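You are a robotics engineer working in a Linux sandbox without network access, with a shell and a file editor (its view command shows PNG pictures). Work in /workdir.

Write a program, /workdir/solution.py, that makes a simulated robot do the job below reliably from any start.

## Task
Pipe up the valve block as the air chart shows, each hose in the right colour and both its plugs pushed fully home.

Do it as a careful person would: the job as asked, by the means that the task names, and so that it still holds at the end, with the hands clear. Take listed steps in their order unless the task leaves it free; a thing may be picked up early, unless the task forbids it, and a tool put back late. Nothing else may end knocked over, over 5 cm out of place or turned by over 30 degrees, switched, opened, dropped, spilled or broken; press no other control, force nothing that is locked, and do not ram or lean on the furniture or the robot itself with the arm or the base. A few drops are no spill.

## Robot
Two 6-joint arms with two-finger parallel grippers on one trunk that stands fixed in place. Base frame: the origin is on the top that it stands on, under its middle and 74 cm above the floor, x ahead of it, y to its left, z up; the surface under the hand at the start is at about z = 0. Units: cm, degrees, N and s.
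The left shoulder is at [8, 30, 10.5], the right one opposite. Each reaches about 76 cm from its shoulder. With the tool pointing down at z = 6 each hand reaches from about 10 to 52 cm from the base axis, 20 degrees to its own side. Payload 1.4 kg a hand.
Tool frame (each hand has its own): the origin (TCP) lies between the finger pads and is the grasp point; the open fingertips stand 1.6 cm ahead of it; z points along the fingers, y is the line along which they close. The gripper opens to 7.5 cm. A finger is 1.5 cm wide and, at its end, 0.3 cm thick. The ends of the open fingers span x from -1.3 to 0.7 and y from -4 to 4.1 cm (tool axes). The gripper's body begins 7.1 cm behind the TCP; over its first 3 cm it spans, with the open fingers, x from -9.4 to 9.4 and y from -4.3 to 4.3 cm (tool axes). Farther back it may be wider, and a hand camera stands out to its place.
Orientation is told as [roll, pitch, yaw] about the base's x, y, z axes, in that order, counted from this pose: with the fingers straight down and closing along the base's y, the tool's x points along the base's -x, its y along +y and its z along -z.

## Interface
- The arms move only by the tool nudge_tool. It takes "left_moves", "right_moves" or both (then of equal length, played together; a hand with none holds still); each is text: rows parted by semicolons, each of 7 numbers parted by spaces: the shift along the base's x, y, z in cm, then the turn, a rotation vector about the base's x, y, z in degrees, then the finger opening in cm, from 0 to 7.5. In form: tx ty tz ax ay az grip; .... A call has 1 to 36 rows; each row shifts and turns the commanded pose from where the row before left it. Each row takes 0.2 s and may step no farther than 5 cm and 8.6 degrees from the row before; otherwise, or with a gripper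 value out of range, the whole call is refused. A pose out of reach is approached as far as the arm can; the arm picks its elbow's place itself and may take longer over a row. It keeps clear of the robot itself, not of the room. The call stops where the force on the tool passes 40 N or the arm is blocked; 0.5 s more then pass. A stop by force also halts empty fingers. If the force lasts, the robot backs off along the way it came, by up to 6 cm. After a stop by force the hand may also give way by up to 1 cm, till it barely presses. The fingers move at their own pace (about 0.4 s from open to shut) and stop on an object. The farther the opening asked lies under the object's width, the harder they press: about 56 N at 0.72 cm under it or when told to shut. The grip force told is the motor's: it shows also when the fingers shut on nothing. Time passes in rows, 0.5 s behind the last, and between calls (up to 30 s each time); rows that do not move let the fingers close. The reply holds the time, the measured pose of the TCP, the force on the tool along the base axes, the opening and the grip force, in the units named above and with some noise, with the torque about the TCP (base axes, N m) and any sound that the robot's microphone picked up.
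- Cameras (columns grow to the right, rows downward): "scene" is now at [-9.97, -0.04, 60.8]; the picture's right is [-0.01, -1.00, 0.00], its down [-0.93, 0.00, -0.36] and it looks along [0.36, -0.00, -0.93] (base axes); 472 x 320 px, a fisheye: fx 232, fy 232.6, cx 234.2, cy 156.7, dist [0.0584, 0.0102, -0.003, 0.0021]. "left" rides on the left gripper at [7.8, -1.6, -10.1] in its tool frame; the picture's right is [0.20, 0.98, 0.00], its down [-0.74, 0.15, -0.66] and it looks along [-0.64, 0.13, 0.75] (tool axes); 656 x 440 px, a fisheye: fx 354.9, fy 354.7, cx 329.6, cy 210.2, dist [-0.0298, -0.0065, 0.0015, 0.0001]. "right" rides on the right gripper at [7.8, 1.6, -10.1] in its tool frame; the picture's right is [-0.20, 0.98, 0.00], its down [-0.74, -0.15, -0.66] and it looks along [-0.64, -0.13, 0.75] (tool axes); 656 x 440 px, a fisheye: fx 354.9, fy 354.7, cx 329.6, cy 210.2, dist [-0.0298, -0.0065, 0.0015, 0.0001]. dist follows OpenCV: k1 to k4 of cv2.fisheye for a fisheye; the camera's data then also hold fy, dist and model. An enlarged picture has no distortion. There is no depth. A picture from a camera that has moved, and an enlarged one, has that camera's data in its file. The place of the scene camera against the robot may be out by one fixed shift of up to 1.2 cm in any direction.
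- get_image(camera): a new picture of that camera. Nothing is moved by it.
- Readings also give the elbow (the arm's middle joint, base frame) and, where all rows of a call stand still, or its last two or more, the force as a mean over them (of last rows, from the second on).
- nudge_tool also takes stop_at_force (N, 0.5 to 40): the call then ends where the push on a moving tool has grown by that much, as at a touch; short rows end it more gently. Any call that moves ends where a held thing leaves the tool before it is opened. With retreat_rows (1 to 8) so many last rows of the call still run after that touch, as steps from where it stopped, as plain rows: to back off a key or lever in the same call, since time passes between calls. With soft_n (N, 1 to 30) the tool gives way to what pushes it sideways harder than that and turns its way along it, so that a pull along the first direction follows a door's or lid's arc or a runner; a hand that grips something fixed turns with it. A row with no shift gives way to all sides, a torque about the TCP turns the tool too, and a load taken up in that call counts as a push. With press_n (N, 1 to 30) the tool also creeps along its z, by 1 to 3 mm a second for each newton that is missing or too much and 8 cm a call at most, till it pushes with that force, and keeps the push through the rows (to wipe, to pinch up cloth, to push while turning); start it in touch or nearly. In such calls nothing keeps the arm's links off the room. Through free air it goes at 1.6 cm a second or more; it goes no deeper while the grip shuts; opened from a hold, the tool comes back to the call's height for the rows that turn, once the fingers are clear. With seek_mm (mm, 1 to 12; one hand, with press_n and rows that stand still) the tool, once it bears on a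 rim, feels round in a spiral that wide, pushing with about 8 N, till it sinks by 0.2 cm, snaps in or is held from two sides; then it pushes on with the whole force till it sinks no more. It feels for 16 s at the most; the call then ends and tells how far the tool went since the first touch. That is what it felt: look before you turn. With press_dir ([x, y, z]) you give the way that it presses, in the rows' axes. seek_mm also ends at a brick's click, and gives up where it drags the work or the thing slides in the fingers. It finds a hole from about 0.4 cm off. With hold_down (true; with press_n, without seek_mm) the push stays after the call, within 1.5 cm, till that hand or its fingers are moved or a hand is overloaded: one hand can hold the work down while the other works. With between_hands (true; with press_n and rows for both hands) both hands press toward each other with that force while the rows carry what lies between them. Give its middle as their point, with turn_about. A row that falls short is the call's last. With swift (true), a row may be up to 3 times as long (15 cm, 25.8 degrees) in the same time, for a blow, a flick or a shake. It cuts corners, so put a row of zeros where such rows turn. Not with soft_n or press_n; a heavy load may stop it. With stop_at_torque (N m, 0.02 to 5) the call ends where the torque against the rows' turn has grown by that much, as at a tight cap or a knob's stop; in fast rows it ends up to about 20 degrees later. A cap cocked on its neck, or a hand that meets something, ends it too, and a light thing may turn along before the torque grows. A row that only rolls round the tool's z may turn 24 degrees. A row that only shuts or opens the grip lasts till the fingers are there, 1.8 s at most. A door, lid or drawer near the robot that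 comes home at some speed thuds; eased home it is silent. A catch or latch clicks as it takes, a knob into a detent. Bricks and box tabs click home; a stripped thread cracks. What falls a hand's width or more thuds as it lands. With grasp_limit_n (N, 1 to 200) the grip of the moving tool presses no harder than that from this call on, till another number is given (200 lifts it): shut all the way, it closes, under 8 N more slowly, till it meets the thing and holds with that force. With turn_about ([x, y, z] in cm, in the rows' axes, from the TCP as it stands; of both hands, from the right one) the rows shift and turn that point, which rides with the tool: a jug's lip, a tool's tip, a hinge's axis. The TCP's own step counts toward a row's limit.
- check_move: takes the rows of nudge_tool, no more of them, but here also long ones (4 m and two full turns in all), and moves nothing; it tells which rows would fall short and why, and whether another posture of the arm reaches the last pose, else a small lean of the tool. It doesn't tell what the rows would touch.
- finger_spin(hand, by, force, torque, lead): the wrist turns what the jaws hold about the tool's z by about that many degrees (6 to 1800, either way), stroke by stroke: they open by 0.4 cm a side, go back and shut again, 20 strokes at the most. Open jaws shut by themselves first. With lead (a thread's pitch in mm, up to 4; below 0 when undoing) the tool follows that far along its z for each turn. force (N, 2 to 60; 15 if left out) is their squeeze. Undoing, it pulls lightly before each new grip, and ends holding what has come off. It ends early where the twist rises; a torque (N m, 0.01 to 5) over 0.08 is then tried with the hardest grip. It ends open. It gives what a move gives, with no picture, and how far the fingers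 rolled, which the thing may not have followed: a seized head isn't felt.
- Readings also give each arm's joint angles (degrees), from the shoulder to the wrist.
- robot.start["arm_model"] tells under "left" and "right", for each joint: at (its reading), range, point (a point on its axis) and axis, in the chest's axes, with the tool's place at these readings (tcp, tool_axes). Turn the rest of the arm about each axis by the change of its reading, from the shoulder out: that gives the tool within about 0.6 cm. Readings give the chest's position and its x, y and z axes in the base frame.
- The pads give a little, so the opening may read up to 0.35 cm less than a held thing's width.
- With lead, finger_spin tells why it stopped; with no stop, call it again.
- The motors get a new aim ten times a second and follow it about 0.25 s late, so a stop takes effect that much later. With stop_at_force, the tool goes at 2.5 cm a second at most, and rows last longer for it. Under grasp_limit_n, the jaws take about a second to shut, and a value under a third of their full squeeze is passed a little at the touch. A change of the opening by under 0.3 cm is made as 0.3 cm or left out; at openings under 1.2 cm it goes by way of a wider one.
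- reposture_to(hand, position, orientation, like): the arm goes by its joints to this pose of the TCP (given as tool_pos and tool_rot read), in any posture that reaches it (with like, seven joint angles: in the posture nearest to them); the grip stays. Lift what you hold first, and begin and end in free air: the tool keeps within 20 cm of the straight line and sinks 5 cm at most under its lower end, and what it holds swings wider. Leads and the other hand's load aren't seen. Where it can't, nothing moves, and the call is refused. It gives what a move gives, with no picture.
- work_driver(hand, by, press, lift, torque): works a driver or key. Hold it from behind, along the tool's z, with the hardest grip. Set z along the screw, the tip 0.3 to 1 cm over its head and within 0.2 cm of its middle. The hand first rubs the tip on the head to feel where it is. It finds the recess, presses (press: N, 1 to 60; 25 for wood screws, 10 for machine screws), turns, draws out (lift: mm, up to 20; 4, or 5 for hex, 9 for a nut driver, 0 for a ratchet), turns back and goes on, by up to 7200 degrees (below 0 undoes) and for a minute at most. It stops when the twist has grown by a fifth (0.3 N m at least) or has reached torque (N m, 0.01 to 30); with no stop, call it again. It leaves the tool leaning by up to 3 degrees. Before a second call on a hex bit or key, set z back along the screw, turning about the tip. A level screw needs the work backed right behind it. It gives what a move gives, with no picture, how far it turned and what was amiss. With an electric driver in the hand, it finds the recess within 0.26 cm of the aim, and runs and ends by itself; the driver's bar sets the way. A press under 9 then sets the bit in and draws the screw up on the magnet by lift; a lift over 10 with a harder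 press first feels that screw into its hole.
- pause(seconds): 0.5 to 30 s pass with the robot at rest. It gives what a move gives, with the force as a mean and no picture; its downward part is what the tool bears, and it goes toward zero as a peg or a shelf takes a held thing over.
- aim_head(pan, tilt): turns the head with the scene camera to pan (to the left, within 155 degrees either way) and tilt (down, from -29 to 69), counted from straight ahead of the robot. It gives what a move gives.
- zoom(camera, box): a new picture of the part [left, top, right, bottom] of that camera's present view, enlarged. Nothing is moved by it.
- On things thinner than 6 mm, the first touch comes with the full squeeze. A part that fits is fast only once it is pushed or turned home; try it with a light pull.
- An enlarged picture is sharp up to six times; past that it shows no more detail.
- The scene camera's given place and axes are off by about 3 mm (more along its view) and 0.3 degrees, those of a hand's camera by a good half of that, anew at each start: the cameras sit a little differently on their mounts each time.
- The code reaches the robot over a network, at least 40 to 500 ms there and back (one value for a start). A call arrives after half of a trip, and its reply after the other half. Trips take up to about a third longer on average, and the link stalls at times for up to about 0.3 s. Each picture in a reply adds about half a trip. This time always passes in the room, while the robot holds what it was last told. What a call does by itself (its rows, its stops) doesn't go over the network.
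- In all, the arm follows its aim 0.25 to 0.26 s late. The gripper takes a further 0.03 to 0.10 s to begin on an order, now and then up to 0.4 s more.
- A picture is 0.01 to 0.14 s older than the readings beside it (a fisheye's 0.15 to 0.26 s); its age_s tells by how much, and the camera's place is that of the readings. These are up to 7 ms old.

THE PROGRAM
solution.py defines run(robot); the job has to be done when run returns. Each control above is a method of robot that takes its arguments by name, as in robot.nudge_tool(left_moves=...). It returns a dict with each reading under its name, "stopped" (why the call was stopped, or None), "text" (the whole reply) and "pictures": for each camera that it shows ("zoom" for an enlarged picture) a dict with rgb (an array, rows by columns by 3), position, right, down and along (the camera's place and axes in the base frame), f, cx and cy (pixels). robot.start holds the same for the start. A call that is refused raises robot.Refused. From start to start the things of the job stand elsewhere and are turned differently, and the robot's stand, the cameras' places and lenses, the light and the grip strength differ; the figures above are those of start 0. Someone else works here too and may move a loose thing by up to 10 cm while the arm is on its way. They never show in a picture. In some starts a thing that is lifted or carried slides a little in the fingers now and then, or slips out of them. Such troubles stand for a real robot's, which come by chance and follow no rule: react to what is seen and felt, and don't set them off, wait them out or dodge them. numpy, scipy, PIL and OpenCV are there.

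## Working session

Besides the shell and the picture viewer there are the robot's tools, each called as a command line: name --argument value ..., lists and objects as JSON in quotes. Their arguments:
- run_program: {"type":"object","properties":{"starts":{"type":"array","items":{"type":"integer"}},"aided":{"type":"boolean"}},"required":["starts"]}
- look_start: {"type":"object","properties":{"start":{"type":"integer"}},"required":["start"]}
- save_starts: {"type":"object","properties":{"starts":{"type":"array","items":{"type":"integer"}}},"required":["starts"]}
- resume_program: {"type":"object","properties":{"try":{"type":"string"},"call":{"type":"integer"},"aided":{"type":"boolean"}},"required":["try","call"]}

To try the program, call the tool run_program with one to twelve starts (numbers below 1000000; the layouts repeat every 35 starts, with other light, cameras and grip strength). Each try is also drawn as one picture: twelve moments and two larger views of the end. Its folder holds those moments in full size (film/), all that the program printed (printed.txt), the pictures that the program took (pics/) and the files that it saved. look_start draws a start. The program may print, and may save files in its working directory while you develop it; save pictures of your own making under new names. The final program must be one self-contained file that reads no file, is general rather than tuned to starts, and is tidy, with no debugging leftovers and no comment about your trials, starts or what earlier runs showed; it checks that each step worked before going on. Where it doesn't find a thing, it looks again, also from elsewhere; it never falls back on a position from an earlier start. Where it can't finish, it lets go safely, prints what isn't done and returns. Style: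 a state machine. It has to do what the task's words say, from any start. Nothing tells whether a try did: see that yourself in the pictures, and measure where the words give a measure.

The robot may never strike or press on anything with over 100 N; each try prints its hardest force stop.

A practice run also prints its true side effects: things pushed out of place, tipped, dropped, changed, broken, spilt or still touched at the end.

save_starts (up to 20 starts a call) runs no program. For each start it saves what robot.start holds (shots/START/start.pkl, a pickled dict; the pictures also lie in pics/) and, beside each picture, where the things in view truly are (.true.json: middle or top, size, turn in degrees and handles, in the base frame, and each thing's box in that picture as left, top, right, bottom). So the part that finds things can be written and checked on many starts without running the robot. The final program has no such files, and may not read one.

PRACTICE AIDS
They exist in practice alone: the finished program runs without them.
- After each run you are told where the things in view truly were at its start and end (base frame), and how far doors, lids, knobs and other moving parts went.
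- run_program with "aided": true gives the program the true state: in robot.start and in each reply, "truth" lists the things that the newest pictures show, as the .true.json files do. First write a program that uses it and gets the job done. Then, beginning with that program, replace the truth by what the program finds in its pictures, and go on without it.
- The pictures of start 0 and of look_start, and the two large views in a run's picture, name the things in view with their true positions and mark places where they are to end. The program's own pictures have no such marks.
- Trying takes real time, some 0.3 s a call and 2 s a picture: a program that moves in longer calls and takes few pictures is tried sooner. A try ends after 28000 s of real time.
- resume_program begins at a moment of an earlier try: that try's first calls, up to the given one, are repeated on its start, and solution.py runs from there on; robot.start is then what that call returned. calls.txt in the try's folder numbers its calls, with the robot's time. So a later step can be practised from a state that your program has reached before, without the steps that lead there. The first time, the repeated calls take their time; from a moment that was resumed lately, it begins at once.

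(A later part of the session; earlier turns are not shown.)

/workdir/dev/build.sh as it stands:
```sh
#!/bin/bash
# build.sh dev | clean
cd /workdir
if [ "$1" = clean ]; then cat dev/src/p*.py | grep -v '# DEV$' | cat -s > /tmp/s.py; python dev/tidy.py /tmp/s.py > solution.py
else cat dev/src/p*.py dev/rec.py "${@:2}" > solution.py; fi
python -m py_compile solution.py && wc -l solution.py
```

```bash
cd /workdir/dev; cat src/p7*
```

```text
# ---------------------------------------------------------------- the job

HEAD_AIMS = [(0, 52), (10, 58), (-10, 58), (0, 46)]
TABLE_TILES = [(20.0, 62.0), (-22.0, 22.0), (-58.0, -20.0)]
JAW_VIEW = sheet(PAD, AHEAD, LEFT, 2.6, 2.6, 2.6)
JAW_SHAPES = [[(x, sign * y, z) for x, z, outer in ((0.6, 1.6, 1.7), (0.6, -4.6, 3.8), (-9.4, -5.3, 3.8))
               for y in (1.5, outer)] for sign in (-1, 1)] + [
    list(itertools.product((-0.4, -9.4), (-4.3, 4.3), (-5.7, -8.0)))]
INSPECTION = np.array([-STANDOFF, 0.0, -1.15])
PROBES = np.array([0.025, 0.11]) + [(0, 0), (0, 0), (0.14, 0), (0, -0.15), (0, 0), (-0.14, 0), (0, 0.17)]
MOST_MOVES = 60
MOST_SNAGS = 6


def box_round(point, half):
    return point + np.array(list(itertools.product((-half, half), (-half, half), (-half / 2, half / 2))))


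def nominal_hold(colour):
    """A well-taken plug in the tool's frame."""
    return plug_in_port(ORIGIN, 0, colour, 0.0).moved(port_grip(ORIGIN, 0, 0.0).inverse())


@dataclass
class Trip:
    """What is known during one move, from leaving the parking place to coming back."""
    move: Move
    pickup: Pose = None
    held: Plug = None
    drift: Pose = None
    misses: int = 0
    snags: int = 0


class Job:
    """The state machine. Each state does its step, checks it and returns the next state."""

    def __init__(self, robot):
        self.rig = Rig(robot)
        self.jig = self.lines = self.face_marks = self.chart_marks = self.head_aim = None
        self.table = self.room = self.trip = None
        self.hoses, self.seated, self.free, self.home = [], [], set(), {}
        self.earlier = {colour: [] for colour in COLOURS}
        self.history = History()

    def run(self):
        state = self.unfold
        while state is not None:
            note("STATE", state.__name__)  # DEV
            self.rig.robot.tag = state.__name__  # DEV
            try:
                state = state()
            except Exception as snag:
                note("SNAG", snag, "" if isinstance(snag, Snag) else "BUG " + __import__("traceback").format_exc())  # DEV
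                state = self.after_snag(snag)

    @property
    def side(self):
        return self.trip.move.side

    @property
    def hand(self):
        return self.rig.pose[self.side]

    def go(self, path, **options):
        self.rig.follow({self.side: path}, **options)

    # Looking and planning.

    def unfold(self):
        self.rig.follow({side: way_to_park(side, self.rig.pose[side]) for side in SIDES})
        return self.locate if self.head_aim is None else self.look_again

    def table_pictures(self):
        return [self.rig.head_picture(np.array([[x, y, 0.0] for x in (5.0, 44.0) for y in span]))
                for span in TABLE_TILES]

    def face_pictures(self, jig):
        return [self.rig.head_picture(jig.place([[0.0, y + dy, z] for dy in (-11.5, 11.5) for z in (-2.0, 5.0)]))
                for y in (21.0, 0.0, -26.0)]

    def locate(self):
        rig = self.rig
        for aim in HEAD_AIMS:
            rig.aim_head(*aim)
            rough = find_jig_roughly(self.table_pictures())
            if rough is None:
                continue
            faces = self.face_pictures(rough)
            jig = refine_jig(faces, rough)
            if jig is None:
                continue
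            chart = rig.head_picture(jig.place([CHART_FOOT + y * LEFT - height * CHART_DOWN
                                                for y in (-24.0, 24.0) for height in (-2.0, 31.0)]))
            self.lines = read_chart(chart, faces, jig)
            if self.lines:
                self.face_marks, self.chart_marks = face_landmarks(faces, jig), chart_landmarks(chart, jig)
                rig.head_shift = (PORT_Z - jig.pos[2]) * UP
                self.jig = jig.shifted(rig.head_shift)
                note("jig", self.jig.pos, bearing(jig.rot[:, 0]), rig.head_shift, self.lines)  # DEV
                self.head_aim = aim
                return self.survey
        return self.give_up("the valve block or its chart could not be made out")

    def check_fittings(self):
        """Finds the plugs that sit in fittings. `home` holds the least depth at which each counts as home."""
        self.rig.aim_head(*self.head_aim)
        faces = self.face_pictures(self.jig)
        self.seated = []
        in_use = {port: line.colour for line in self.lines for port in line.ports if port not in self.free}
        for port, colour in in_use.items():
            picture = best_view(faces, self.jig.place(port_point(port)))
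            depth = seated_depth(picture, self.jig, port, colour)
            note("port", port, depth, "bore", find_bore(picture, self.jig.inverse() @ picture.pose, port, 0.2)[1], "collar", seated_depth.debug, self.home.get(port, "-"))  # DEV
            if find_bore(picture, self.jig.inverse() @ picture.pose, port, 0.2)[1] > 0.73:
                self.free.add(port)
                self.home.pop(port, None)
            elif depth is not None:
                self.seated.append(plug_in_port(self.jig, port, colour, min(depth, HOME_DEPTH)))
                least = self.home.pop(port, np.inf)
                if depth >= least:
                    self.home[port] = max(least, depth - 0.11)
            elif port in self.home:
                self.seated.append(plug_in_port(self.jig, port, colour, HOME_DEPTH))
        return self.survey if self.undone() else self.finish

    def undone(self):
        return [line for line in self.lines if any(port not in self.home for port in line.ports)]

    def survey(self):
        self.table = TableMap(self.table_pictures(), np.array([22.0, 2.0]), 23.0, 64.0)
        self.table.blank(self.rig.outline())
        self.hoses = map_hoses(self.table, self.jig, self.lines, self.seated, self.earlier)
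        self.room = Room(self.jig, self.table, [plug.port for plug in self.seated])
        note_survey(self)  # DEV
        return self.plan

    def plan(self):
        self.history.moves += 1
        if self.history.moves > MOST_MOVES:
            return self.give_up("too many moves have failed")
        planner = Planner(self.room, self.lines, self.hoses, self.history)
        pushes = (planner.push_for(plug) for plug in self.seated if plug.port not in self.home)
        move = next(filter(None, pushes), None) or planner.next_move()
        self.history.fruitless += 1
        if move is None:
            return self.look_again
        note("MOVE", move.kind, move.cost, move.side, move.plug.colour, move.plug.middle, bearing(move.plug.axis), "port", move.port, move.style, "grip", move.grip.pos, tool_angles(move.grip.rot), "goal", move.goal and move.goal.pos, "laid", move.laid and move.laid.middle)  # DEV
        self.trip = Trip(move)
        return self.approach

    def look_again(self):
        self.rig.aim_head(*HEAD_AIMS[self.history.moves % len(HEAD_AIMS)])
        return self.survey

    # Taking a plug or a hose.

    def approach(self):
        move = self.trip.move
        self.rig.grip[self.side] = OPENING
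        self.go(joined(self.side, [self.hand, parking_poses(self.side)[0], move.way_in[0]]) + move.way_in[1:])
        return {"fit": self.take_plug, "shift": self.take_hose, "push": self.regrip}[move.kind]

    def table_offset(self, point):
        """How far from its place in the map the hand camera sees what lies round a point.
        Hoses that hang from fittings would mislead, so their colours are left out where possible."""
        picture = self.rig.hand_picture(self.side)
        for shape in JAW_SHAPES:
            cv2.fillConvexPoly(picture.rgb, cv2.convexHull(np.int32(picture.pixels(self.hand.place(shape)))), 0)
        near = TableMap([picture], point, 7.0, 7.0)
        colours = set(COLOURS) - {plug.colour for plug in self.seated} | {self.trip.move.plug.colour}
        note("offset", *self.table.offset_of(near, colours))  # DEV
        return self.table.offset_of(near, colours)

    def sight(self, guess, reach):
        picture = self.rig.hand_picture(self.side, self.hand.local(box_round(guess.middle, 4.0)))
        plug = sight_loose_plug(picture, guess, reach)
        note("sight", plug.middle, bearing(plug.axis), plug.axis[2], plug.score, "moved", plug.middle - guess.middle)  # DEV
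        return plug

    def take_plug(self):
        move = self.trip.move
        offset, _ = self.table_offset(move.plug.at(PLUG_LENGTH))
        plug = self.sight(move.plug.moved(ORIGIN.shifted(offset)), 2.4)
        eye = self.rig.lens[self.side].pose.pos
        alike = [other for hose in self.hoses if hose.colour == plug.colour for other in hose.loose() if other.score]
        if max(alike, key=lambda other: unit(other.middle + offset - eye) @ unit(plug.middle - eye)) is not move.plug:
            raise Snag("another plug lies where this one should")
        if plug.score < 0.4 or np.linalg.norm(plug.middle - move.plug.middle) > 4.5:
            raise Snag("the plug is not where it was")
        for height in (2.2, 0.7, 0.7):
            hover = plug_grip(plug, *move.style).shifted(height * UP)
            if height < 1.0 and np.linalg.norm(hover.pos - self.hand.pos) < 0.25:
                break
            self.go([hover], stride=1.0, stop_at_force=10)
            closer = self.sight(plug, 1.0)
            if closer.score < 0.25:
                raise Snag("the plug has gone out of sight")
            plug = closer if closer.score > 0.4 else plug
        self.rig.set_grip(self.side, 2.0)
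        self.rig.feel(self.side, [plug_grip(plug, *move.style)], 0.15)
        note("at grip", self.hand.local(plug.at(GRIP_BACK)) - PAD)  # DEV
        self.rig.set_grip(self.side, 0.0)
        self.trip.pickup, self.trip.held = self.hand, nominal_hold(plug.colour)
        self.check_width()
        return self.carry

    def check_width(self):
        if not 0.95 < self.rig.width(self.side) < 1.55:
            raise Snag("the fingers do not hold a plug's body")

    def take_hose(self):
        """Straddles the hose and closes gently in two steps, each with the fingertips on the table.
        The full squeeze follows in the air, where it cannot wedge a plug against the table."""
        move = self.trip.move
        offset, agreement = self.table_offset(move.grip.pos)
        if agreement < 0.48:
            raise Snag("the hose is not where it was")
        self.go([move.grip.shifted(offset + 2.8 * UP)], stride=1.5)
        for opening in (1.3, 0.0):
            self.rig.feel(self.side, [move.grip.shifted(offset - 1.6 * UP)], 0.25)
            self.rig.set_grip(self.side, opening, squeeze=20)
        self.trip.pickup = self.hand
        self.go([self.hand.shifted(0.8 * UP)], stride=1.0)
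        self.rig.set_grip(self.side, 0.0)
        if not 0.08 < self.rig.width(self.side) < 1.55:
            raise Snag("the fingers have missed the hose")
        return self.shift

    def shift(self):
        move = self.trip.move
        *path, goal = move.way_across
        self.history.shifts.append(move)
        self.lay_down(path, goal.shifted(self.trip.pickup.pos - move.grip.pos))
        return self.release

    def lay_down(self, path, goal):
        self.go(path + [goal.shifted(1.5 * UP)], stride=2.0, stop_at_force=12)
        self.rig.feel(self.side, [goal], 0.25)

    # Fitting a plug.

    def carry(self):
        self.go(self.trip.move.way_across, stride=2.0, stop_at_force=12)
        return self.inspect

    def inspect(self):
        """Measures how the plug sits in the fingers, against the plain wall under the fitting."""
        trip = self.trip
        self.check_width()
        self.steer(self.locate_hand(), self.lined_up(INSPECTION))
        picture = self.rig.hand_picture(self.side, JAW_VIEW)
        seen = sight_held_plug(picture, trip.held.moved(self.hand), self.hand.rot[:, 1], 5.0)
        held = seen.moved(self.hand.inverse())
        pitch, seat = turn_onto(nominal_hold(held.colour).axis, held.axis)[1], held.at(GRIP_BACK) - PAD
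        note("held", seat, "along", seat @ held.axis, "pitch", pitch, held.score, collar_colour(picture, seen))  # DEV
        if held.score < 0.25 or collar_colour(picture, seen) != held.colour:
            raise Snag("the plug in the fingers is not the one that was meant")
        if not -9.0 < pitch < 11.0 or np.linalg.norm(seat) > 1.1 or seat @ held.axis < -0.8:
            raise Snag("the plug sits badly in the fingers")
        trip.held = held
        return self.align

    def locate_hand(self):
        """The hand's true pose in the jig's frame."""
        trip = self.trip
        picture = self.rig.hand_picture(self.side)
        known = [trip.drift @ picture.pose] if trip.drift else []
        for guesses in (known, camera_guesses(picture, self.jig.inverse() @ picture.pose, self.face_marks)):
            fits = [fit_camera(picture, guess, self.face_marks, self.chart_marks) for guess in guesses]
            camera, support = max(fits, key=itemgetter(1), default=(None, 0))
            note("   support", [fit[1] for fit in fits])  # DEV
            if support >= 8:
                trip.drift = camera @ picture.pose.inverse()
                return trip.drift @ self.hand
        raise Snag("the hand camera cannot make out the fittings")

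    def steer(self, tool, want, gain=1.0):
        """Moves the hand from its true pose in the jig's frame toward another."""
        want = tool.toward(want, gain)
        turn = self.jig.rot @ want.rot @ tool.rot.T @ self.jig.rot.T
        self.go([Pose(self.hand.pos + self.jig.rot @ (want.pos - tool.pos), turn @ self.hand.rot)], stride=0.6, rest=2)

    def tip_offset(self, tool):
        offset = tool.place(self.trip.held.at(0.0)) - port_point(self.trip.move.port)
        note("   tip", offset, "tilt", turn_onto(AHEAD, tool.rot @ self.trip.held.axis), "tool", tool_angles(tool.rot))  # DEV
        return offset

    def lined_up(self, tip):
        """The hand's pose that holds the plug square to its fitting with its tip at a given offset.
        The less the plug stands out, the more the fingers must lean to clear the block."""
        held, level = self.trip.held, tool_axes(0.0)
        lean = tool_angles(spin(turn_onto(level @ held.axis, AHEAD)) @ level)[1]
        overhang = (held.at(GRIP_BACK) - PAD) @ held.axis
        rot = tool_axes(0.0, max(lean, np.interp(overhang, (-0.7, 0.0), (LEAN, LEAN - 6.0))))
        return Pose(port_point(self.trip.move.port) + tip - rot @ held.at(0.0), rot)

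    def align(self):
        target = np.array([0.0, *PROBES[self.trip.misses]])
        tool = self.locate_hand()
        self.tip_offset(tool)  # DEV
        for gap, gain in [(2.0, 1.0), (1.0, 1.0), (0.5, 0.9)] + [(0.25, 0.7)] * 6:
            self.steer(tool, self.lined_up(target - gap * AHEAD), gain)
            tool = self.locate_hand()
            error = self.tip_offset(tool) - target
            if gap < 0.6 and error[0] > -0.55 and np.linalg.norm(error[1:]) < 0.09:
                break
        if np.linalg.norm(error[1:]) > 0.4 or error[0] < -1.0:
            raise Snag("the plug cannot be lined up with its fitting")
        return self.push

    def push(self):
        """Pushes ever harder until the plug snaps home, or turns out to have missed the bore."""
        trip = self.trip
        self.free.discard(trip.move.port)
        thrust = Thrust(self.rig, self.side, trip.held.at(0.0), self.jig.rot[:, 0])
        try:
            if self.depth() < 0.0:
                thrust.bear(0.0, 0.2 - self.depth())
            firm = thrust.rise(3.0, 6.0, 9.0, 11.5)
            if firm and self.seen_depth() > 0.25:
                firm = thrust.rise(14.0, 16.0, 18.0, 20.0)
                if firm and not thrust.snapped and 0.7 < self.seen_depth() < 1.45:
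                    firm = thrust.rise(22.0, 24.0, 26.0)
            if firm and thrust.snapped:
                thrust.bear(thrust.force + 1.0, 0.0)
        finally:
            thrust.relax()
        depth = self.seen_depth()
        note("RESULT", thrust.snapped, depth)  # DEV
        if depth > (1.1 if thrust.snapped else 1.35):
            self.home[trip.move.port] = 1.49 if trip.move.kind == "fit" else 1.3
            trip.move.plug.port = trip.move.port
            self.history.fruitless = 0
            dev_tug(self)  # DEV
            return self.release
        trip.misses += 4 if depth > 0.7 else 1
        if trip.misses >= len(PROBES):
            raise Snag("the plug does not go home")
        self.back_out()
        return self.inspect

    def seen_depth(self):
        return self.tip_offset(self.locate_hand())[0]

    def depth(self):
        return (self.trip.drift @ self.hand).place(self.trip.held.at(0.0))[0]

    def back_out(self):
        """Draws the held plug straight back from its fitting."""
        if self.depth() > 0.3:
            thrust = Thrust(self.rig, self.side, self.trip.held.at(0.0), -self.jig.rot[:, 0])
            for force in (2.0, 4.0, 6.0, 8.0, 10.0, 12.0):
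                if self.depth() > 0.0:
                    thrust.bear(force, 0.3)
            thrust.relax()
        self.go([self.hand.shifted(-max(STANDOFF + self.depth(), 0.0) * self.jig.rot[:, 0])], stride=0.7)

    def regrip(self):
        """Takes hold of a plug that sits in its fitting but is not home."""
        trip = self.trip
        plug = trip.move.plug.moved(self.jig.inverse())
        want = plug_grip(plug).shifted(-0.1 * AHEAD)
        for back in (3.0, 1.2, 0.0, 0.0):
            self.steer(self.locate_hand(), want.shifted(-back * want.rot[:, 2]))
        self.rig.set_grip(self.side, 0.0)
        trip.held = plug.moved(self.locate_hand().inverse())
        trip.pickup = port_grip(self.jig, trip.move.port, -STANDOFF).shifted((BODY_R + 0.3 - PORT_Z) * UP)
        self.check_width()
        return self.push

    def release(self):
        self.rig.set_grip(self.side, OPENING)
        if self.trip.drift:
            self.rig.play({self.side: self.rig.steps(self.hand, [self.hand.shifted(-3.0 * self.hand.rot[:, 2])], 1.0)})
        return self.withdraw

    def withdraw(self):
        path = self.room.way_out(self.side, self.hand)
        self.go(path + joined(self.side, [path[-1]] + parking_poses(self.side)))
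        self.trip = None
        return self.check_fittings

    # Mishaps and endings.

    def after_snag(self, snag):
        trip = self.trip
        if trip is None:
            self.history.moves += 5
            return self.give_up(snag) if self.history.moves > MOST_MOVES else self.unfold
        trip.snags += 1
        if trip.snags == 1:
            self.history.failed.append(trip.move)
        if trip.snags > MOST_SNAGS:
            return self.give_up(snag)
        holding = trip.pickup and self.rig.grip[self.side] == 0.0 and self.rig.width(self.side) > 0.08
        if holding and trip.snags < 3:
            return self.put_back if trip.snags == 1 else self.put_down
        return self.release

    def put_back(self):
        """Lays what the hand holds down where it was taken, by the way that it came."""
        trip = self.trip
        if trip.drift:
            self.back_out()
        way = [trip.pickup] + trip.move.way_across
        nearest = int(np.argmin([np.linalg.norm(pose.pos - self.hand.pos) for pose in way]))
        if np.linalg.norm(self.hand.pos - trip.pickup.pos) > 1.5:
            self.lay_down(way[1:nearest][::-1], trip.pickup.shifted(0.2 * UP))
        return self.release

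    def put_down(self):
        """Lowers what the hand holds where it is."""
        self.rig.feel(self.side, [self.hand.shifted((self.trip.pickup.pos - self.hand.pos) * UP)], 0.4)
        return self.release

    def finish(self):
        print("All hoses are fitted.")

    def give_up(self, reason):
        missing = ", ".join(f"{line.colour} hose" for line in self.undone()) if self.lines else "all hoses"
        print(f"Stopping, as {reason}. Not done: {missing}.")
        return self.let_go

    def let_go(self):
        for side in SIDES:
            if self.rig.grip[side] == 0.0:
                self.rig.set_grip(side, OPENING)


def run(robot):
    robot = Rec(robot)  # DEV
    try:  # DEV
        Job(robot).run()  # DEV
    finally:  # DEV
        robot.save()  # DEV
    return  # DEV
    Job(robot).run()
```

```bash
cd /workdir/dev; cat src/p0* src/p5*
```

```text
"""Pipe up the valve block as the air chart shows.

The head camera finds the fittings, reads the chart and maps the hoses. Each plug is then
taken by its body, lined up with its fitting in the hand camera and pushed until it snaps home.
Lengths are in cm, angles in degrees, forces in N.
"""
import collections
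import heapq
import itertools
from dataclasses import dataclass, replace
from operator import itemgetter

import cv2
import numpy as np
from scipy import ndimage
from scipy.optimize import least_squares, linear_sum_assignment
from scipy.spatial.transform import Rotation

AHEAD, LEFT, UP = np.eye(3)

# The robot.
SIDES = {"left": 1, "right": -1}
ARM_BASE = {"left": np.array([6.0, 30.0, 0.0]), "right": np.array([6.0, -30.0, 0.0])}
TOOL_DOWN = np.diag([-1.0, 1.0, -1.0])
JOINT_LIMITS = np.array([[-148, 173], [-88, 118], [2, 175], [-88, 88], [2, 178], [-118, 118]])
LEAST_ELBOW = 49.0
SHOULDER, UPPER_ARM, FOREARM, ELBOW_CRANK, WRIST_LINK = (2.0, 10.5), 26.4, 25.2, 13.75, 7.36
WRIST = np.array([-4.4, 0.0, -16.63])
JOINT_STIFFNESS = np.array([400.0, 400.0, 400.0, 13.0, 13.0, 13.0])
LEAN = 38.0
TRAVEL_Z = 19.0

# The jig, in its own frame: origin in the mouth of the middle fitting, x into the block.
PORT_Y = np.array([25.0, 18.0, 8.0, 4.0, 0.0, -4.0, -8.0, -18.0, -23.0, -33.5])
VALVE_PORTS = [2, 3, 4, 5, 6]
OTHER_PORTS = [0, 1, 7, 8, 9]
PORT_Z = 4.5
FACE_X = 0.835
BORE_R = 0.41
CHART_FOOT = np.array([19.75, 0.0, 7.0])
CHART_TILT = 17.9
CHART_ROWS = (20.95, 16.5, 12.0, 7.5, 3.05)

# The plug, measured back from its tip.
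PLUG_LENGTH, BODY_FRONT, COLLAR_FRONT = 4.5, 1.6, 4.2
STEM_R, BODY_R, COLLAR_R = 0.3, 0.7, 0.63
COLOURS = ("blue", "orange", "white")
HOSE_LENGTH = {"blue": 34.2, "orange": 34.2, "white": 45.5}
HOME_DEPTH = 1.58



# ---------------------------------------------------------------- planning

GRIP_BACK = 3.35
PAD = np.array([0.0, 0.0, 1.1])
FINGER_END = np.array([0.3, 0.0, 1.6])
OPENING = 2.8
STANDOFF = 3.5
LIFT = 7.0
LEAST_MARGIN = 3.0
STIFF_LENGTH = 8.5
BEND_R = 9.0
GRIP_STYLES = [(turn, roll) for turn in (0, -15, 15) for roll in (0, -14, 14)]
HOSE_STYLES = [(turn, *tilt) for turn in (0, 180) for tilt in ((8, 0), (22, 0), (36, 0), (8, -21), (8, 21))]
LOOKOUTS = [np.array([x, y, z]) for x, y, z in (
    (0, 0, 5.0), (-2, 0, 5.0), (0, 0, 7.0), (2, 0, 5.0), (0, -2.5, 6.0), (0, 2.5, 6.0), (-4, 0, 5.0), (-3, 0, 7.0),
    (0, 0, 9.0), (0, 0, 3.5), (-2.5, 0, 3.5))]
JIG_BOXES = [([-0.3, -41.0, -5.0], [30.0, 37.0, -3.7]), ([0.0, -37.0, -5.0], [30.0, 36.0, 4.6]),
             ([1.5, -41.0, -5.0], [30.0, 37.0, 6.9]), ([2.8, -41.0, -5.0], [30.0, 37.0, 8.6]),
             ([17.0, -26.0, -5.0], [30.0, 26.0, 35.0])]
ROBOT_COLUMNS = np.array([(0.0, 0.0, 5.3, 60.0)] + [
    (base[0], base[1] + aside, 3.7, top)
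    for base in ARM_BASE.values() for aside, top in ((0, 16.0), (-6.5, 2.0), (6.5, 2.0))])


def hand_points(side):
    """The outline of the gripper with its camera and wrist, in the tool's frame."""
    fingers = [np.linspace([tip, sign * (OPENING / 2 + 0.3), 1.6], [root, sign * (OPENING / 2 + 2.0), -5.3], 6)
               for tip, root in ((0.7, 1.4), (-1.3, -9.4)) for sign in (-1, 1)]
    rail = itertools.product((1.4, -4.0, -9.4), (-4.3, 0.0, 4.3), (-7.1, -10.1))
    wrist = itertools.product((0.0, -8.8), (-4.0, 4.0), (-15.0, -22.0))
    camera = np.array([8.8, -1.8 * SIDES[side], -11.2]) + list(itertools.product((-2.0, 0.0, 2.0), repeat=3))
    return np.vstack([*fingers, list(rail), list(wrist), camera])


HAND = {side: hand_points(side) for side in SIDES}


def plug_grip(plug, turn=0.0, roll=0.0):
    """The hand's pose that holds a plug by its body, with the camera over the hose."""
    pitch = np.clip(np.degrees(np.arcsin(plug.axis[2])), -7.0, 7.0)
    rot = tool_axes(bearing(plug.axis) + turn, LEAN + pitch, roll)
    return Pose(plug.at(GRIP_BACK) - rot @ PAD, rot)


def hose_grip(point, along, turn, lean, roll):
    """The hand's pose whose fingertips reach the table on either side of a hose.
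    Of a rolled hand's fingers, the lower one is nearer to the hose."""
    rot = tool_axes(bearing(along) + turn, lean, roll)
    return Pose(np.append(point[:2], -0.45) - rot @ FINGER_END + rot[2, 1] * rot[:, 1], rot)


def port_grip(jig, port, depth):
    return plug_grip(plug_in_port(jig, port, None, depth))


def polar_pose(side, radius, outward, height=TRAVEL_Z, lean=30.0):
    azimuth = SIDES[side] * outward
    return Pose(ARM_BASE[side] + radius * heading(azimuth) + height * UP, tool_axes(azimuth, lean))


def joined(side, poses):
    return [pose for start, goal in zip(poses, poses[1:]) for pose in swung(side, start, goal)]


def parking_poses(side):
    return [polar_pose(side, 30.0, 100.0), polar_pose(side, 39.0, 135.0)]


def way_to_park(side, start):
    yaw, lean, roll = tool_angles(start.rot)
    top = Pose(np.append(start.pos[:2], max(TRAVEL_Z, start.pos[2])), tool_axes(yaw, max(lean, 12.0), roll))
    return straight(start, top) + joined(side, [top] + parking_poses(side))


def turning_pose(side, pose, radius=24.0):
    """A high pose in which the arm swings round its base to where it faces `pose`."""
    return polar_pose(side, radius, SIDES[side] * bearing(pose.place(WRIST) - ARM_BASE[side]), 17.0)


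class Room:
    """What the hands must keep clear of, and the ways that do."""

    def __init__(self, jig, table, seated):
        self.jig = jig
        boxes = JIG_BOXES + [port_point(port) + [[-3.3, -0.7, -0.7], [0.0, 0.7, 0.7]] for port in seated]
        totes = jig.local(table.points[table.totes > 0])
        for sign in SIDES.values():
            tote = totes[sign * totes[:, 1] > 42.0]
            if len(tote):
                boxes.append(([*tote[:, :2].min(axis=0) - 0.8, -5.0], [70.0, tote[:, 1].max() + 0.8, 3.2]))
        self.lows, self.highs = np.array(boxes).swapaxes(0, 1)

    def clearance(self, side, pose):
        """The free space round a hand, less what its true pose may be off by."""
        points = pose.place(HAND[side])[:, None]
        local = self.jig.local(points)
        boxes = np.linalg.norm(np.maximum(np.maximum(self.lows - local, local - self.highs), 0.0), axis=-1)
        columns = np.maximum(np.linalg.norm(points[..., :2] - ROBOT_COLUMNS[:, :2], axis=-1) - ROBOT_COLUMNS[:, 2],
                             points[..., 2] - ROBOT_COLUMNS[:, 3])
        slack = 0.2 + 0.07 * np.linalg.norm(HAND[side], axis=1)
        own = min((columns.min(axis=1) - slack).min(), np.linalg.norm((pose.pos - ARM_BASE[side])[:2]) - 14.3)
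        return min((boxes.min(axis=1) - slack).min(), 3.0 * own)

    def awkwardness(self, side, pose):
        """From 0 for an easy pose to about 5 for a tight one; infinite if it cannot be taken."""
        clearance = self.clearance(side, pose)
        margin = min(joint_margin(side, pose), joint_margin(side, pose.shifted(4.0 * UP))) if clearance > 0 else 0.0
        if margin < LEAST_MARGIN:
            return np.inf
        return 2.0 * ramp(margin, 18.0, LEAST_MARGIN) + 2.5 * ramp(clearance, 1.5, 0.0)

    def passable(self, side, path, room, floor):
        return all(pose.pos[2] > floor and self.clearance(side, pose) > room and joint_margin(side, pose) > 1.5
                   for pose in path)

    def way_in(self, side, grip):
        """Poses that lead from the turning pose to a lookout over `grip`, or None."""
        for offset in LOOKOUTS:
            lookout = grip.shifted(offset)
            if not self.passable(side, [lookout], 1.8, 0.0):
                continue
            for rise, radius in itertools.product((4.0, 2.0, 0.0), (24.0, 30.0, 19.0)):
                above = lookout.shifted(rise * UP)
                turning = turning_pose(side, above, radius)
                path = [turning] + swung(side, turning, above) + [lookout]
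                if self.passable(side, path, 1.6, lookout.pos[2] - 0.5):
                    return path
        return None

    def way_out(self, side, start):
        """Poses that lead from `start` up to a turning pose."""
        lifted = start.shifted(2.0 * UP)
        way = self.way_in(side, start)
        if way is None:
            top = lifted if joint_margin(side, lifted) > 1.5 else start
            return [top] + swung(side, top, turning_pose(side, top))
        return [start.toward(way[-1], 0.2).toward(lifted, 0.7)] + way[::-1]

    def way_across(self, side, start, goal):
        """Poses that lift something from `start`, carry it over and lower it to `goal`, or None."""
        for height, back in itertools.product((LIFT + 1.5, LIFT - 0.5), (0.0, 3.0, 6.0)):
            first, last = (Pose(np.append(pose.pos[:2], height), pose.rot) for pose in (start, goal))
            via = first.shifted(-back * AHEAD)
            for across in (straight(via, last), swung(side, via, last)):
                if self.passable(side, [first, via], 0.0, 0.0) and self.passable(side, across[1:], 0.7, 6.0):
                    return [first, via] + across + [goal]
        return None


@dataclass
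class Move:
    """One trip of a hand: it fits a plug, pushes home a half-fitted one, or only shifts a hose."""
    kind: str
    cost: float
    side: str
    plug: Plug
    grip: Pose
    goal: Pose = None
    port: int = None
    style: tuple = (0.0, 0.0)
    laid: Plug = None
    way_in: list = None
    way_across: list = None


class History:
    """The moves so far, so that what did not work is not simply tried again."""

    def __init__(self):
        self.failed, self.shifts = [], []
        self.moves = self.fruitless = 0

    def setback(self, kind, side, place, port=None):
        """The cost of trying again what has failed before at this place or fitting."""
        return sum((2.0 + 2.5 * (move.side == side)) * (np.linalg.norm(move.grip.pos - place) < 3.0)
                   + (port is not None and (move.side, move.port) == (side, port))
                   for move in self.failed if move.kind == kind)

    def staleness(self, plug, laid):
        """The cost of sending a plug the same way again from the same place."""
        return sum(5.0 * ramp(np.linalg.norm(move.laid.middle - laid.middle), 10.0, 3.0) for move in self.shifts
                   if move.plug.colour == plug.colour and np.linalg.norm(move.plug.middle - plug.middle) < 4.0)


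def elbow_room(clutter, points):
    """The free space round some points; what hangs above the table takes more of it."""
    return (gaps(clutter, points) - 0.4 * (clutter[:, 2] - MAP_Z)).min()


def body_of(plug):
    return plug.at(np.array([[1.6], [2.6], [3.6], [4.4]]))


def crowding(clutter, plug):
    return 9.0 * ramp(elbow_room(clutter, body_of(plug)), 2.1, 0.9)


def straying(hose, shift):
    """The cost of moving a hose's plugs out to the sides, toward the table's edge or behind the parked arms."""
    def beyond(point):
        return max(abs(point[1]) - np.interp(point[0], (12.0, 18.0), (35.0, 46.0)), 0.0)

    change = sum(beyond(plug.middle + shift) - beyond(plug.middle) for plug in hose.loose())
    return max(2.0 * change, 0.3 * change)


def curling(hose, plug, port):
    """The cost of fitting a hose's second plug from the wrong side, which leaves a curl in it."""
    seats = [other.port for other in hose.plugs if other.port is not None]
    return sum(4.0 for seat in seats if plug.axis[1] * (PORT_Y[port] - PORT_Y[seat]) < 0 and plug.axis[0] < 0.85)


def nearness(jig, points):
    """From 0 to 1, how close to the blocks points lie, where hanging hoses keep the fingers out."""
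    return ramp(jig.local(points)[:, 0], -15.0, -5.0)


def shut_in(jig, points, ports, margin):
    """From 0 to 1, how hard points are to get at once a hose joins two fittings."""
    y = jig.local(points)[:, 1]
    return (nearness(jig, points) * (y > PORT_Y[max(ports)] - margin) * (y < PORT_Y[min(ports)] + margin)).max()


def loop_of(jig, line):
    """Roughly where the hose of a line will lie once it is fitted."""
    first, last = PORT_Y[list(line.ports)]
    depth = np.sqrt(max(2 * (HOSE_LENGTH[line.colour] / np.pi) ** 2 - (first - last) ** 2 / 4, 25.0))
    angles = np.linspace(0.0, np.pi, 60)
    return jig.place(np.column_stack([HOME_DEPTH - PLUG_LENGTH - depth * np.sin(angles),
                                      last + (first - last) * np.cos(angles / 2) ** 2,
                                      (MAP_Z - PORT_Z) * np.sin(angles)]))


def tied_plug(seat, bend, slack):
    """Where the free plug lies if a hose leaves its fitting, bends by an angle and runs straight on."""
    length, out, arc = HOSE_LENGTH[seat.colour], bearing(-seat.axis), np.radians(abs(bend))
    corner = seat.at(PLUG_LENGTH + 0.1 * length) + 2 * BEND_R * np.sin(arc / 2) * heading(out + bend / 2)
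    middle = corner + (0.9 * length + 1.5 - BEND_R * arc - slack) * heading(out + bend)
    return Plug(seat.colour, np.append(middle[:2], BODY_R), heading(out + bend))


def layings(plug, other):
    """Ways to lay down one plug of a hose, each with where it may spring to and a cost of its own."""
    if other.port is not None:
        for bend, slack in itertools.product(range(-110, 111, 5), (0.0, 4.0, 8.0)):
            yield tied_plug(other, bend, slack), tied_plug(other, 0.94 * bend, 0.4 * slack), 0.25 * slack
        return
    for x, y, extra in itertools.product(np.arange(12.0, 29.0, 3.0), np.arange(-24.0, 25.0, 4.0), (0, -25, 25)):
        middle = np.array([x, plug.middle[1] + y, BODY_R])
        before, after = plug.middle - other.middle, middle - other.middle
        laid = Plug(plug.colour, middle, heading(bearing(plug.axis) + bearing(after) - bearing(before) + extra))
        sprung = Plug(plug.colour, middle + 0.35 * (before - after), unit(2 * laid.axis + plug.axis))
        yield laid, sprung, 0.1 * max(np.linalg.norm(before) - np.linalg.norm(after), 0.0) + abs(extra) / 30.0


class Planner:
    """Chooses the next move: one hose at a time, and first those that others would cover."""

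    def __init__(self, room, lines, hoses, history):
        self.room, self.lines, self.hoses, self.history = room, lines, hoses, history
        self.port_costs = {(side, port): room.awkwardness(side, port_grip(room.jig, port, -STANDOFF))
                           + ramp(joint_margin(side, port_grip(room.jig, port, HOME_DEPTH)), 25.0, 10.0) * 3.0
                           for side in SIDES for port in range(len(PORT_Y))}

    def next_move(self):
        """An easy fit if there is one; else a shift that makes it easy, or a fair fit where shifting
        is much harder; else any fit."""
        shift_cost, options = 5.5 + self.history.fruitless, collections.defaultdict(list)
        for hose, plug, port, bias in self.wanted():
            fits = list(self.fits(hose, plug, port))
            easy = [move for move in fits if move.cost < shift_cost]
            fair = [replace(move, cost=move.cost + 6.0) for move in fits if move.cost < shift_cost + 3.0]
            options[bias + min((move.cost for move in easy), default=0.0)].append(easy)
            options[bias + shift_cost] += [self.shifts(hose, plug, port), fair]
            options[bias + shift_cost + 20.0].append(fits)
        moves = (self.first_passable(itertools.chain(*options[rank])) for rank in sorted(options))
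        return next(filter(None, moves), None)

    def first_passable(self, moves):
        for move in sorted(moves, key=lambda move: move.cost)[:40]:
            move.way_across = move.way_across or self.room.way_across(move.side, move.grip, move.goal)
            move.way_in = move.way_across and self.room.way_in(move.side, move.grip)
            if move.way_in:
                return move
        return None

    def wanted(self):
        """The plugs that may be fitted next: each with its hose, its fitting and a bias."""
        taken = {plug.port for hose in self.hoses for plug in hose.plugs}
        begun = {hose.colour for hose in self.hoses if len(hose.loose()) == 1}
        for hose, line in itertools.product(self.hoses, self.lines):
            ports = [port for port in line.ports if port not in taken]
            if line.colour != hose.colour or len(ports) != len(hose.loose()):
                continue
            if len(ports) == 1 and any(plug.port in line.ports for plug in hose.plugs):
                yield hose, hose.loose()[0], ports[0], 5.0 * self.history.fruitless - 40.0
            elif len(ports) == 2 and hose.colour not in begun:
                ends = list(zip(sorted(hose.plugs, key=lambda plug: -plug.middle[1]), ports))
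                snarls = [self.snarl(hose, plug, port) for plug, port in ends]
                for (plug, port), snarl in zip(ends, snarls):
                    yield hose, plug, port, self.hindrance(hose, line) + snarl - min(snarls)

    def hindrance(self, hose, line):
        """The cost of fitting a hose before the other loose ones: it may shut them in, bury their
        plugs, or drag them along from underneath."""
        jig, loop = self.room.jig, loop_of(self.room.jig, line)
        cost = 2.5 * ramp(hose.path[:, 0].mean(), 34.0, 14.0)
        for other in self.hoses:
            if other is not hose and other.loose():
                bodies = [body_of(plug) for plug in other.loose()]
                points = np.vstack([other.path, *bodies])
                cost += (6.0 + 0.2 * np.ptp(loop[:, 1])) * shut_in(jig, points, line.ports, 2.0)
                cost += sum((3.0 + 3.0 * nearness(jig, body).max()) * ramp(elbow_room(loop, body), 3.2, 1.0)
                            for body in bodies)
                cost += 4.0 * (gaps(hose.covered, points) < 0.8).any()
        return cost

    def snarl(self, hose, plug, port):
        """The cost of beginning a hose with this plug: the hose may hook round what lies across it,
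        and its other plug may be left shut in."""
        jig, other = self.room.jig, hose.other(plug)
        hooks = (jig.local(hose.covered)[:, 1] - PORT_Y[port]) * np.sign(plug.middle[1] - other.middle[1])
        tail = np.vstack([hose.path_from(other)[:10], body_of(other)])
        trapped = [shut_in(jig, tail, [end.port for end in each.plugs], 5.0) for each in self.hoses if not each.loose()]
        hooking = hooks.max(initial=0.0) * nearness(jig, hose.covered).max(initial=0.0)
        return 0.6 * hooking + 9.0 * max(trapped, default=0.0)

    def clutter(self, hose, plug=None):
        """Points of all that lies about, but for a hose, or for a plug and the hose just behind it."""
        points = [other.path for other in self.hoses if other is not hose] + [
            other.at(np.arange(0.0, PLUG_LENGTH, 0.5)[:, None])
            for each in self.hoses for other in each.plugs if other is not plug]
        return np.vstack(points + ([hose.path_from(plug)[14:]] if plug else []))

    def fits(self, hose, plug, port):
        """Moves that fit a plug; none if it is hidden, or if it might be the end of another hose."""
        open_lines = (sum(line.colour == hose.colour for line in self.lines)
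                      - sum(other.colour == hose.colour and not other.loose() for other in self.hoses))
        if not plug.score or (len(hose.loose()) == 1 and open_lines > 1 and hose.verdict < 1):
            return
        common = (crowding(self.clutter(hose, plug), plug) + curling(hose, plug, port) + 0.01 * abs(PORT_Y[port])
                  + 2.0 * ramp(plug.score, 0.7, 0.3))
        for side, style in itertools.product(SIDES, GRIP_STYLES):
            grip = plug_grip(plug, *style)
            cost = (common + np.abs(style).sum() / 15.0 + self.history.setback("fit", side, grip.pos, port)
                    + self.room.awkwardness(side, grip) + self.port_costs[side, port])
            if np.isfinite(cost):
                yield Move("fit", cost, side, plug, grip, port_grip(self.room.jig, port, -STANDOFF), port, style)

    def push_for(self, plug):
        grip, standoff = plug_grip(plug), port_grip(self.room.jig, plug.port, -STANDOFF)
        costs = {side: self.port_costs[side, plug.port] + self.history.setback("push", side, grip.pos)
                 for side in SIDES}
        return self.first_passable(Move("push", cost, side, plug, grip, port=plug.port, way_across=[standoff])
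                                   for side, cost in costs.items() if np.isfinite(cost))

    def resting_places(self, hose, plug, port):
        """Places where a plug would be easy to take, or else nearer to its fitting; each with its cost.
        The longer nothing is fitted, the more the choice varies."""
        whims, clutter = np.random.default_rng(self.history.moves), self.clutter(hose, plug)
        for laid, sprung, cost in layings(plug, hose.other(plug)):
            distance = np.linalg.norm(laid.middle - plug.middle)
            if distance < 4.0 or min(laid.middle[0], sprung.middle[0]) < 6.0:
                continue
            outcomes = [sprung] + [laid.moved(ORIGIN.shifted(slip * AHEAD)) for slip in (-1.5, 1.5)]
            eases = [np.minimum([self.room.awkwardness(side, plug_grip(each)) for each in outcomes],
                                (8.0, np.inf, np.inf)).mean() + self.port_costs[side, port] for side in SIDES]
            cost += min(*eases, 7.0 + 0.2 * np.linalg.norm(self.room.jig.local(laid.middle) - port_point(port)))
            cost += np.mean([crowding(clutter, each) for each in [laid] + outcomes]) + 0.06 * distance
            cost += straying(hose, laid.middle - plug.middle) + curling(hose, laid, port)
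            cost += self.history.staleness(plug, laid)
            yield cost + whims.uniform(0.0, np.clip(self.history.fruitless - 2, 0, 4)), laid

    def lays(self, places, back, style):
        """Goals that steer a plug to its places. Far back, the hose is too limp to do that well."""
        for cost, laid in places:
            goal = hose_grip(laid.at(PLUG_LENGTH + back), laid.axis, *style)
            yield cost + 0.6 * max(back - STIFF_LENGTH, 0.0), laid, goal

    def drags(self, hose, plug, grip):
        """Goals that only draw a plug along behind the hand."""
        for length, veer in itertools.product((10.0, 6.0), (0.0, -40.0, 40.0)):
            pull = ORIGIN.shifted(length * heading(bearing(grip.pos - plug.middle) + veer))
            laid, goal = plug.moved(pull), pull @ grip
            cost = 13.0 - length / 2 + abs(veer) / 40.0 + 0.2 * abs(goal.pos[0] - 22.0)
            yield cost + straying(hose, pull.pos) + self.history.staleness(plug, laid), laid, goal

    def pinning(self, clutter, plug):
        """From 0 to 1, how firmly fitted hoses hold a plug down. Close to their fittings they are so stiff
        that lifting it would kink its hose; it has to be drawn out from far behind instead."""
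        points, hanging = plug.at(np.arange(0.5, PLUG_LENGTH + 2.0)[:, None]), clutter[clutter[:, 2] > 2.5]
        pinned = points[gaps(points, hanging) < 1.0] if len(hanging) else points[:0]
        return ramp(self.room.jig.local(pinned)[:, 0], -11.0, -6.0).max(initial=0.0)

    def shifts(self, hose, plug, port):
        """Moves that take a hose behind its plug and lay the plug somewhere else.
        A kinked hose is best taken at the kink, each time at another spot, for the fingers to press it flat."""
        path, clutter = hose.path_from(plug), self.clutter(hose)
        kinks = [index + self.history.fruitless % 3 for index in hose.kinks(plug)]
        pinning = self.pinning(clutter, plug)
        places = sorted(((cost + 8.0 * pinning, laid) for cost, laid in self.resting_places(hose, plug, port)),
                        key=itemgetter(0))
        indices = sorted({*kinks, *range(4, min(len(path) - 2, 44), 2)})
        for index, side, style in itertools.product(indices, SIDES, HOSE_STYLES):
            rest = (len(path) - index) * TRACE_STEP
            back = max((index + 1) * TRACE_STEP, HOSE_LENGTH[plug.colour] - rest)
            grip = hose_grip(path[index], path[index - 2] - path[index + 2], *style)
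            common = (self.room.awkwardness(side, grip) + self.history.setback("shift", side, grip.pos)
                      + 0.25 * back + style[1] / 30.0 + abs(style[2]) / 10.0 - 10.0 * (index in kinks)
                      + 9.0 * ramp(elbow_room(clutter, path[[index]]), 2.4, 1.0)
                      + 10.0 * pinning * ramp(back, 12.0, 6.0))
            if path[index, 2] > 1.5 or not np.isfinite(common):
                continue
            tether = rest - 2.5 if len(hose.loose()) == 1 else np.inf
            drags = sorted(self.drags(hose, plug, grip), key=itemgetter(0))
            ways = heapq.merge(self.lays(places, back, style), drags, key=itemgetter(0))
            moves = (Move("shift", common + cost, side, plug, grip, goal.shifted(0.9 * UP), laid=laid)
                     for cost, laid, goal in ways
                     if np.linalg.norm(goal.pos - path[-1]) < tether and self.room.awkwardness(side, goal) < 3.0)
            yield from itertools.islice(moves, 2)
```

```bash
cd /workdir; dev/build.sh clean; grep -n -i -E "DEV|note\(|truth|open\(|pickle|trial|start [0-9]|debug" solution.py; grep -n "#" solution.py; cp solution.py dev/clean_032.py; tail -20 solution.py
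```

```text
1997 solution.py
659:                trials = self.random.multivariate_normal(mean, spread, 160)
660:                scores = self.contrasts(layers, *self.straddle(*poses(trials), gap)).mean(axis=1)
661:                elite = trials[np.argsort(anchor * trials[:, 2] ** 2 - scores)[:20]]
21:# The robot.
33:# The jig, in its own frame: origin in the mouth of the middle fitting, x into the block.
44:# The plug, measured back from its tip.
52:# ---------------------------------------------------------------- geometry
193:# ---------------------------------------------------------------- pictures
309:# ---------------------------------------------------------------- the jig
488:# ---------------------------------------------------------------- the chart
543:# ---------------------------------------------------------------- plugs, close up
719:# ---------------------------------------------------------------- hoses on the table
1012:# ---------------------------------------------------------------- planning
1434:# ---------------------------------------------------------------- the robot
1582:# ---------------------------------------------------------------- the job
1646:    # Looking and planning.
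1730:    # Taking a plug or a hose.
1812:    # Fitting a plug.
1949:    # Mishaps and endings.
        """Lowers what the hand holds where it is."""
        self.rig.feel(self.side, [self.hand.shifted((self.trip.pickup.pos - self.hand.pos) * UP)], 0.4)
        return self.release

    def finish(self):
        print("All hoses are fitted.")

    def give_up(self, reason):
        missing = ", ".join(f"{line.colour} hose" for line in self.undone()) if self.lines else "all hoses"
        print(f"Stopping, as {reason}. Not done: {missing}.")
        return self.let_go

    def let_go(self):
        for side in SIDES:
            if self.rig.grip[side] == 0.0:
                self.rig.set_grip(side, OPENING)


def run(robot):
    Job(robot).run()once only: ['__matmul__']
long: []
```

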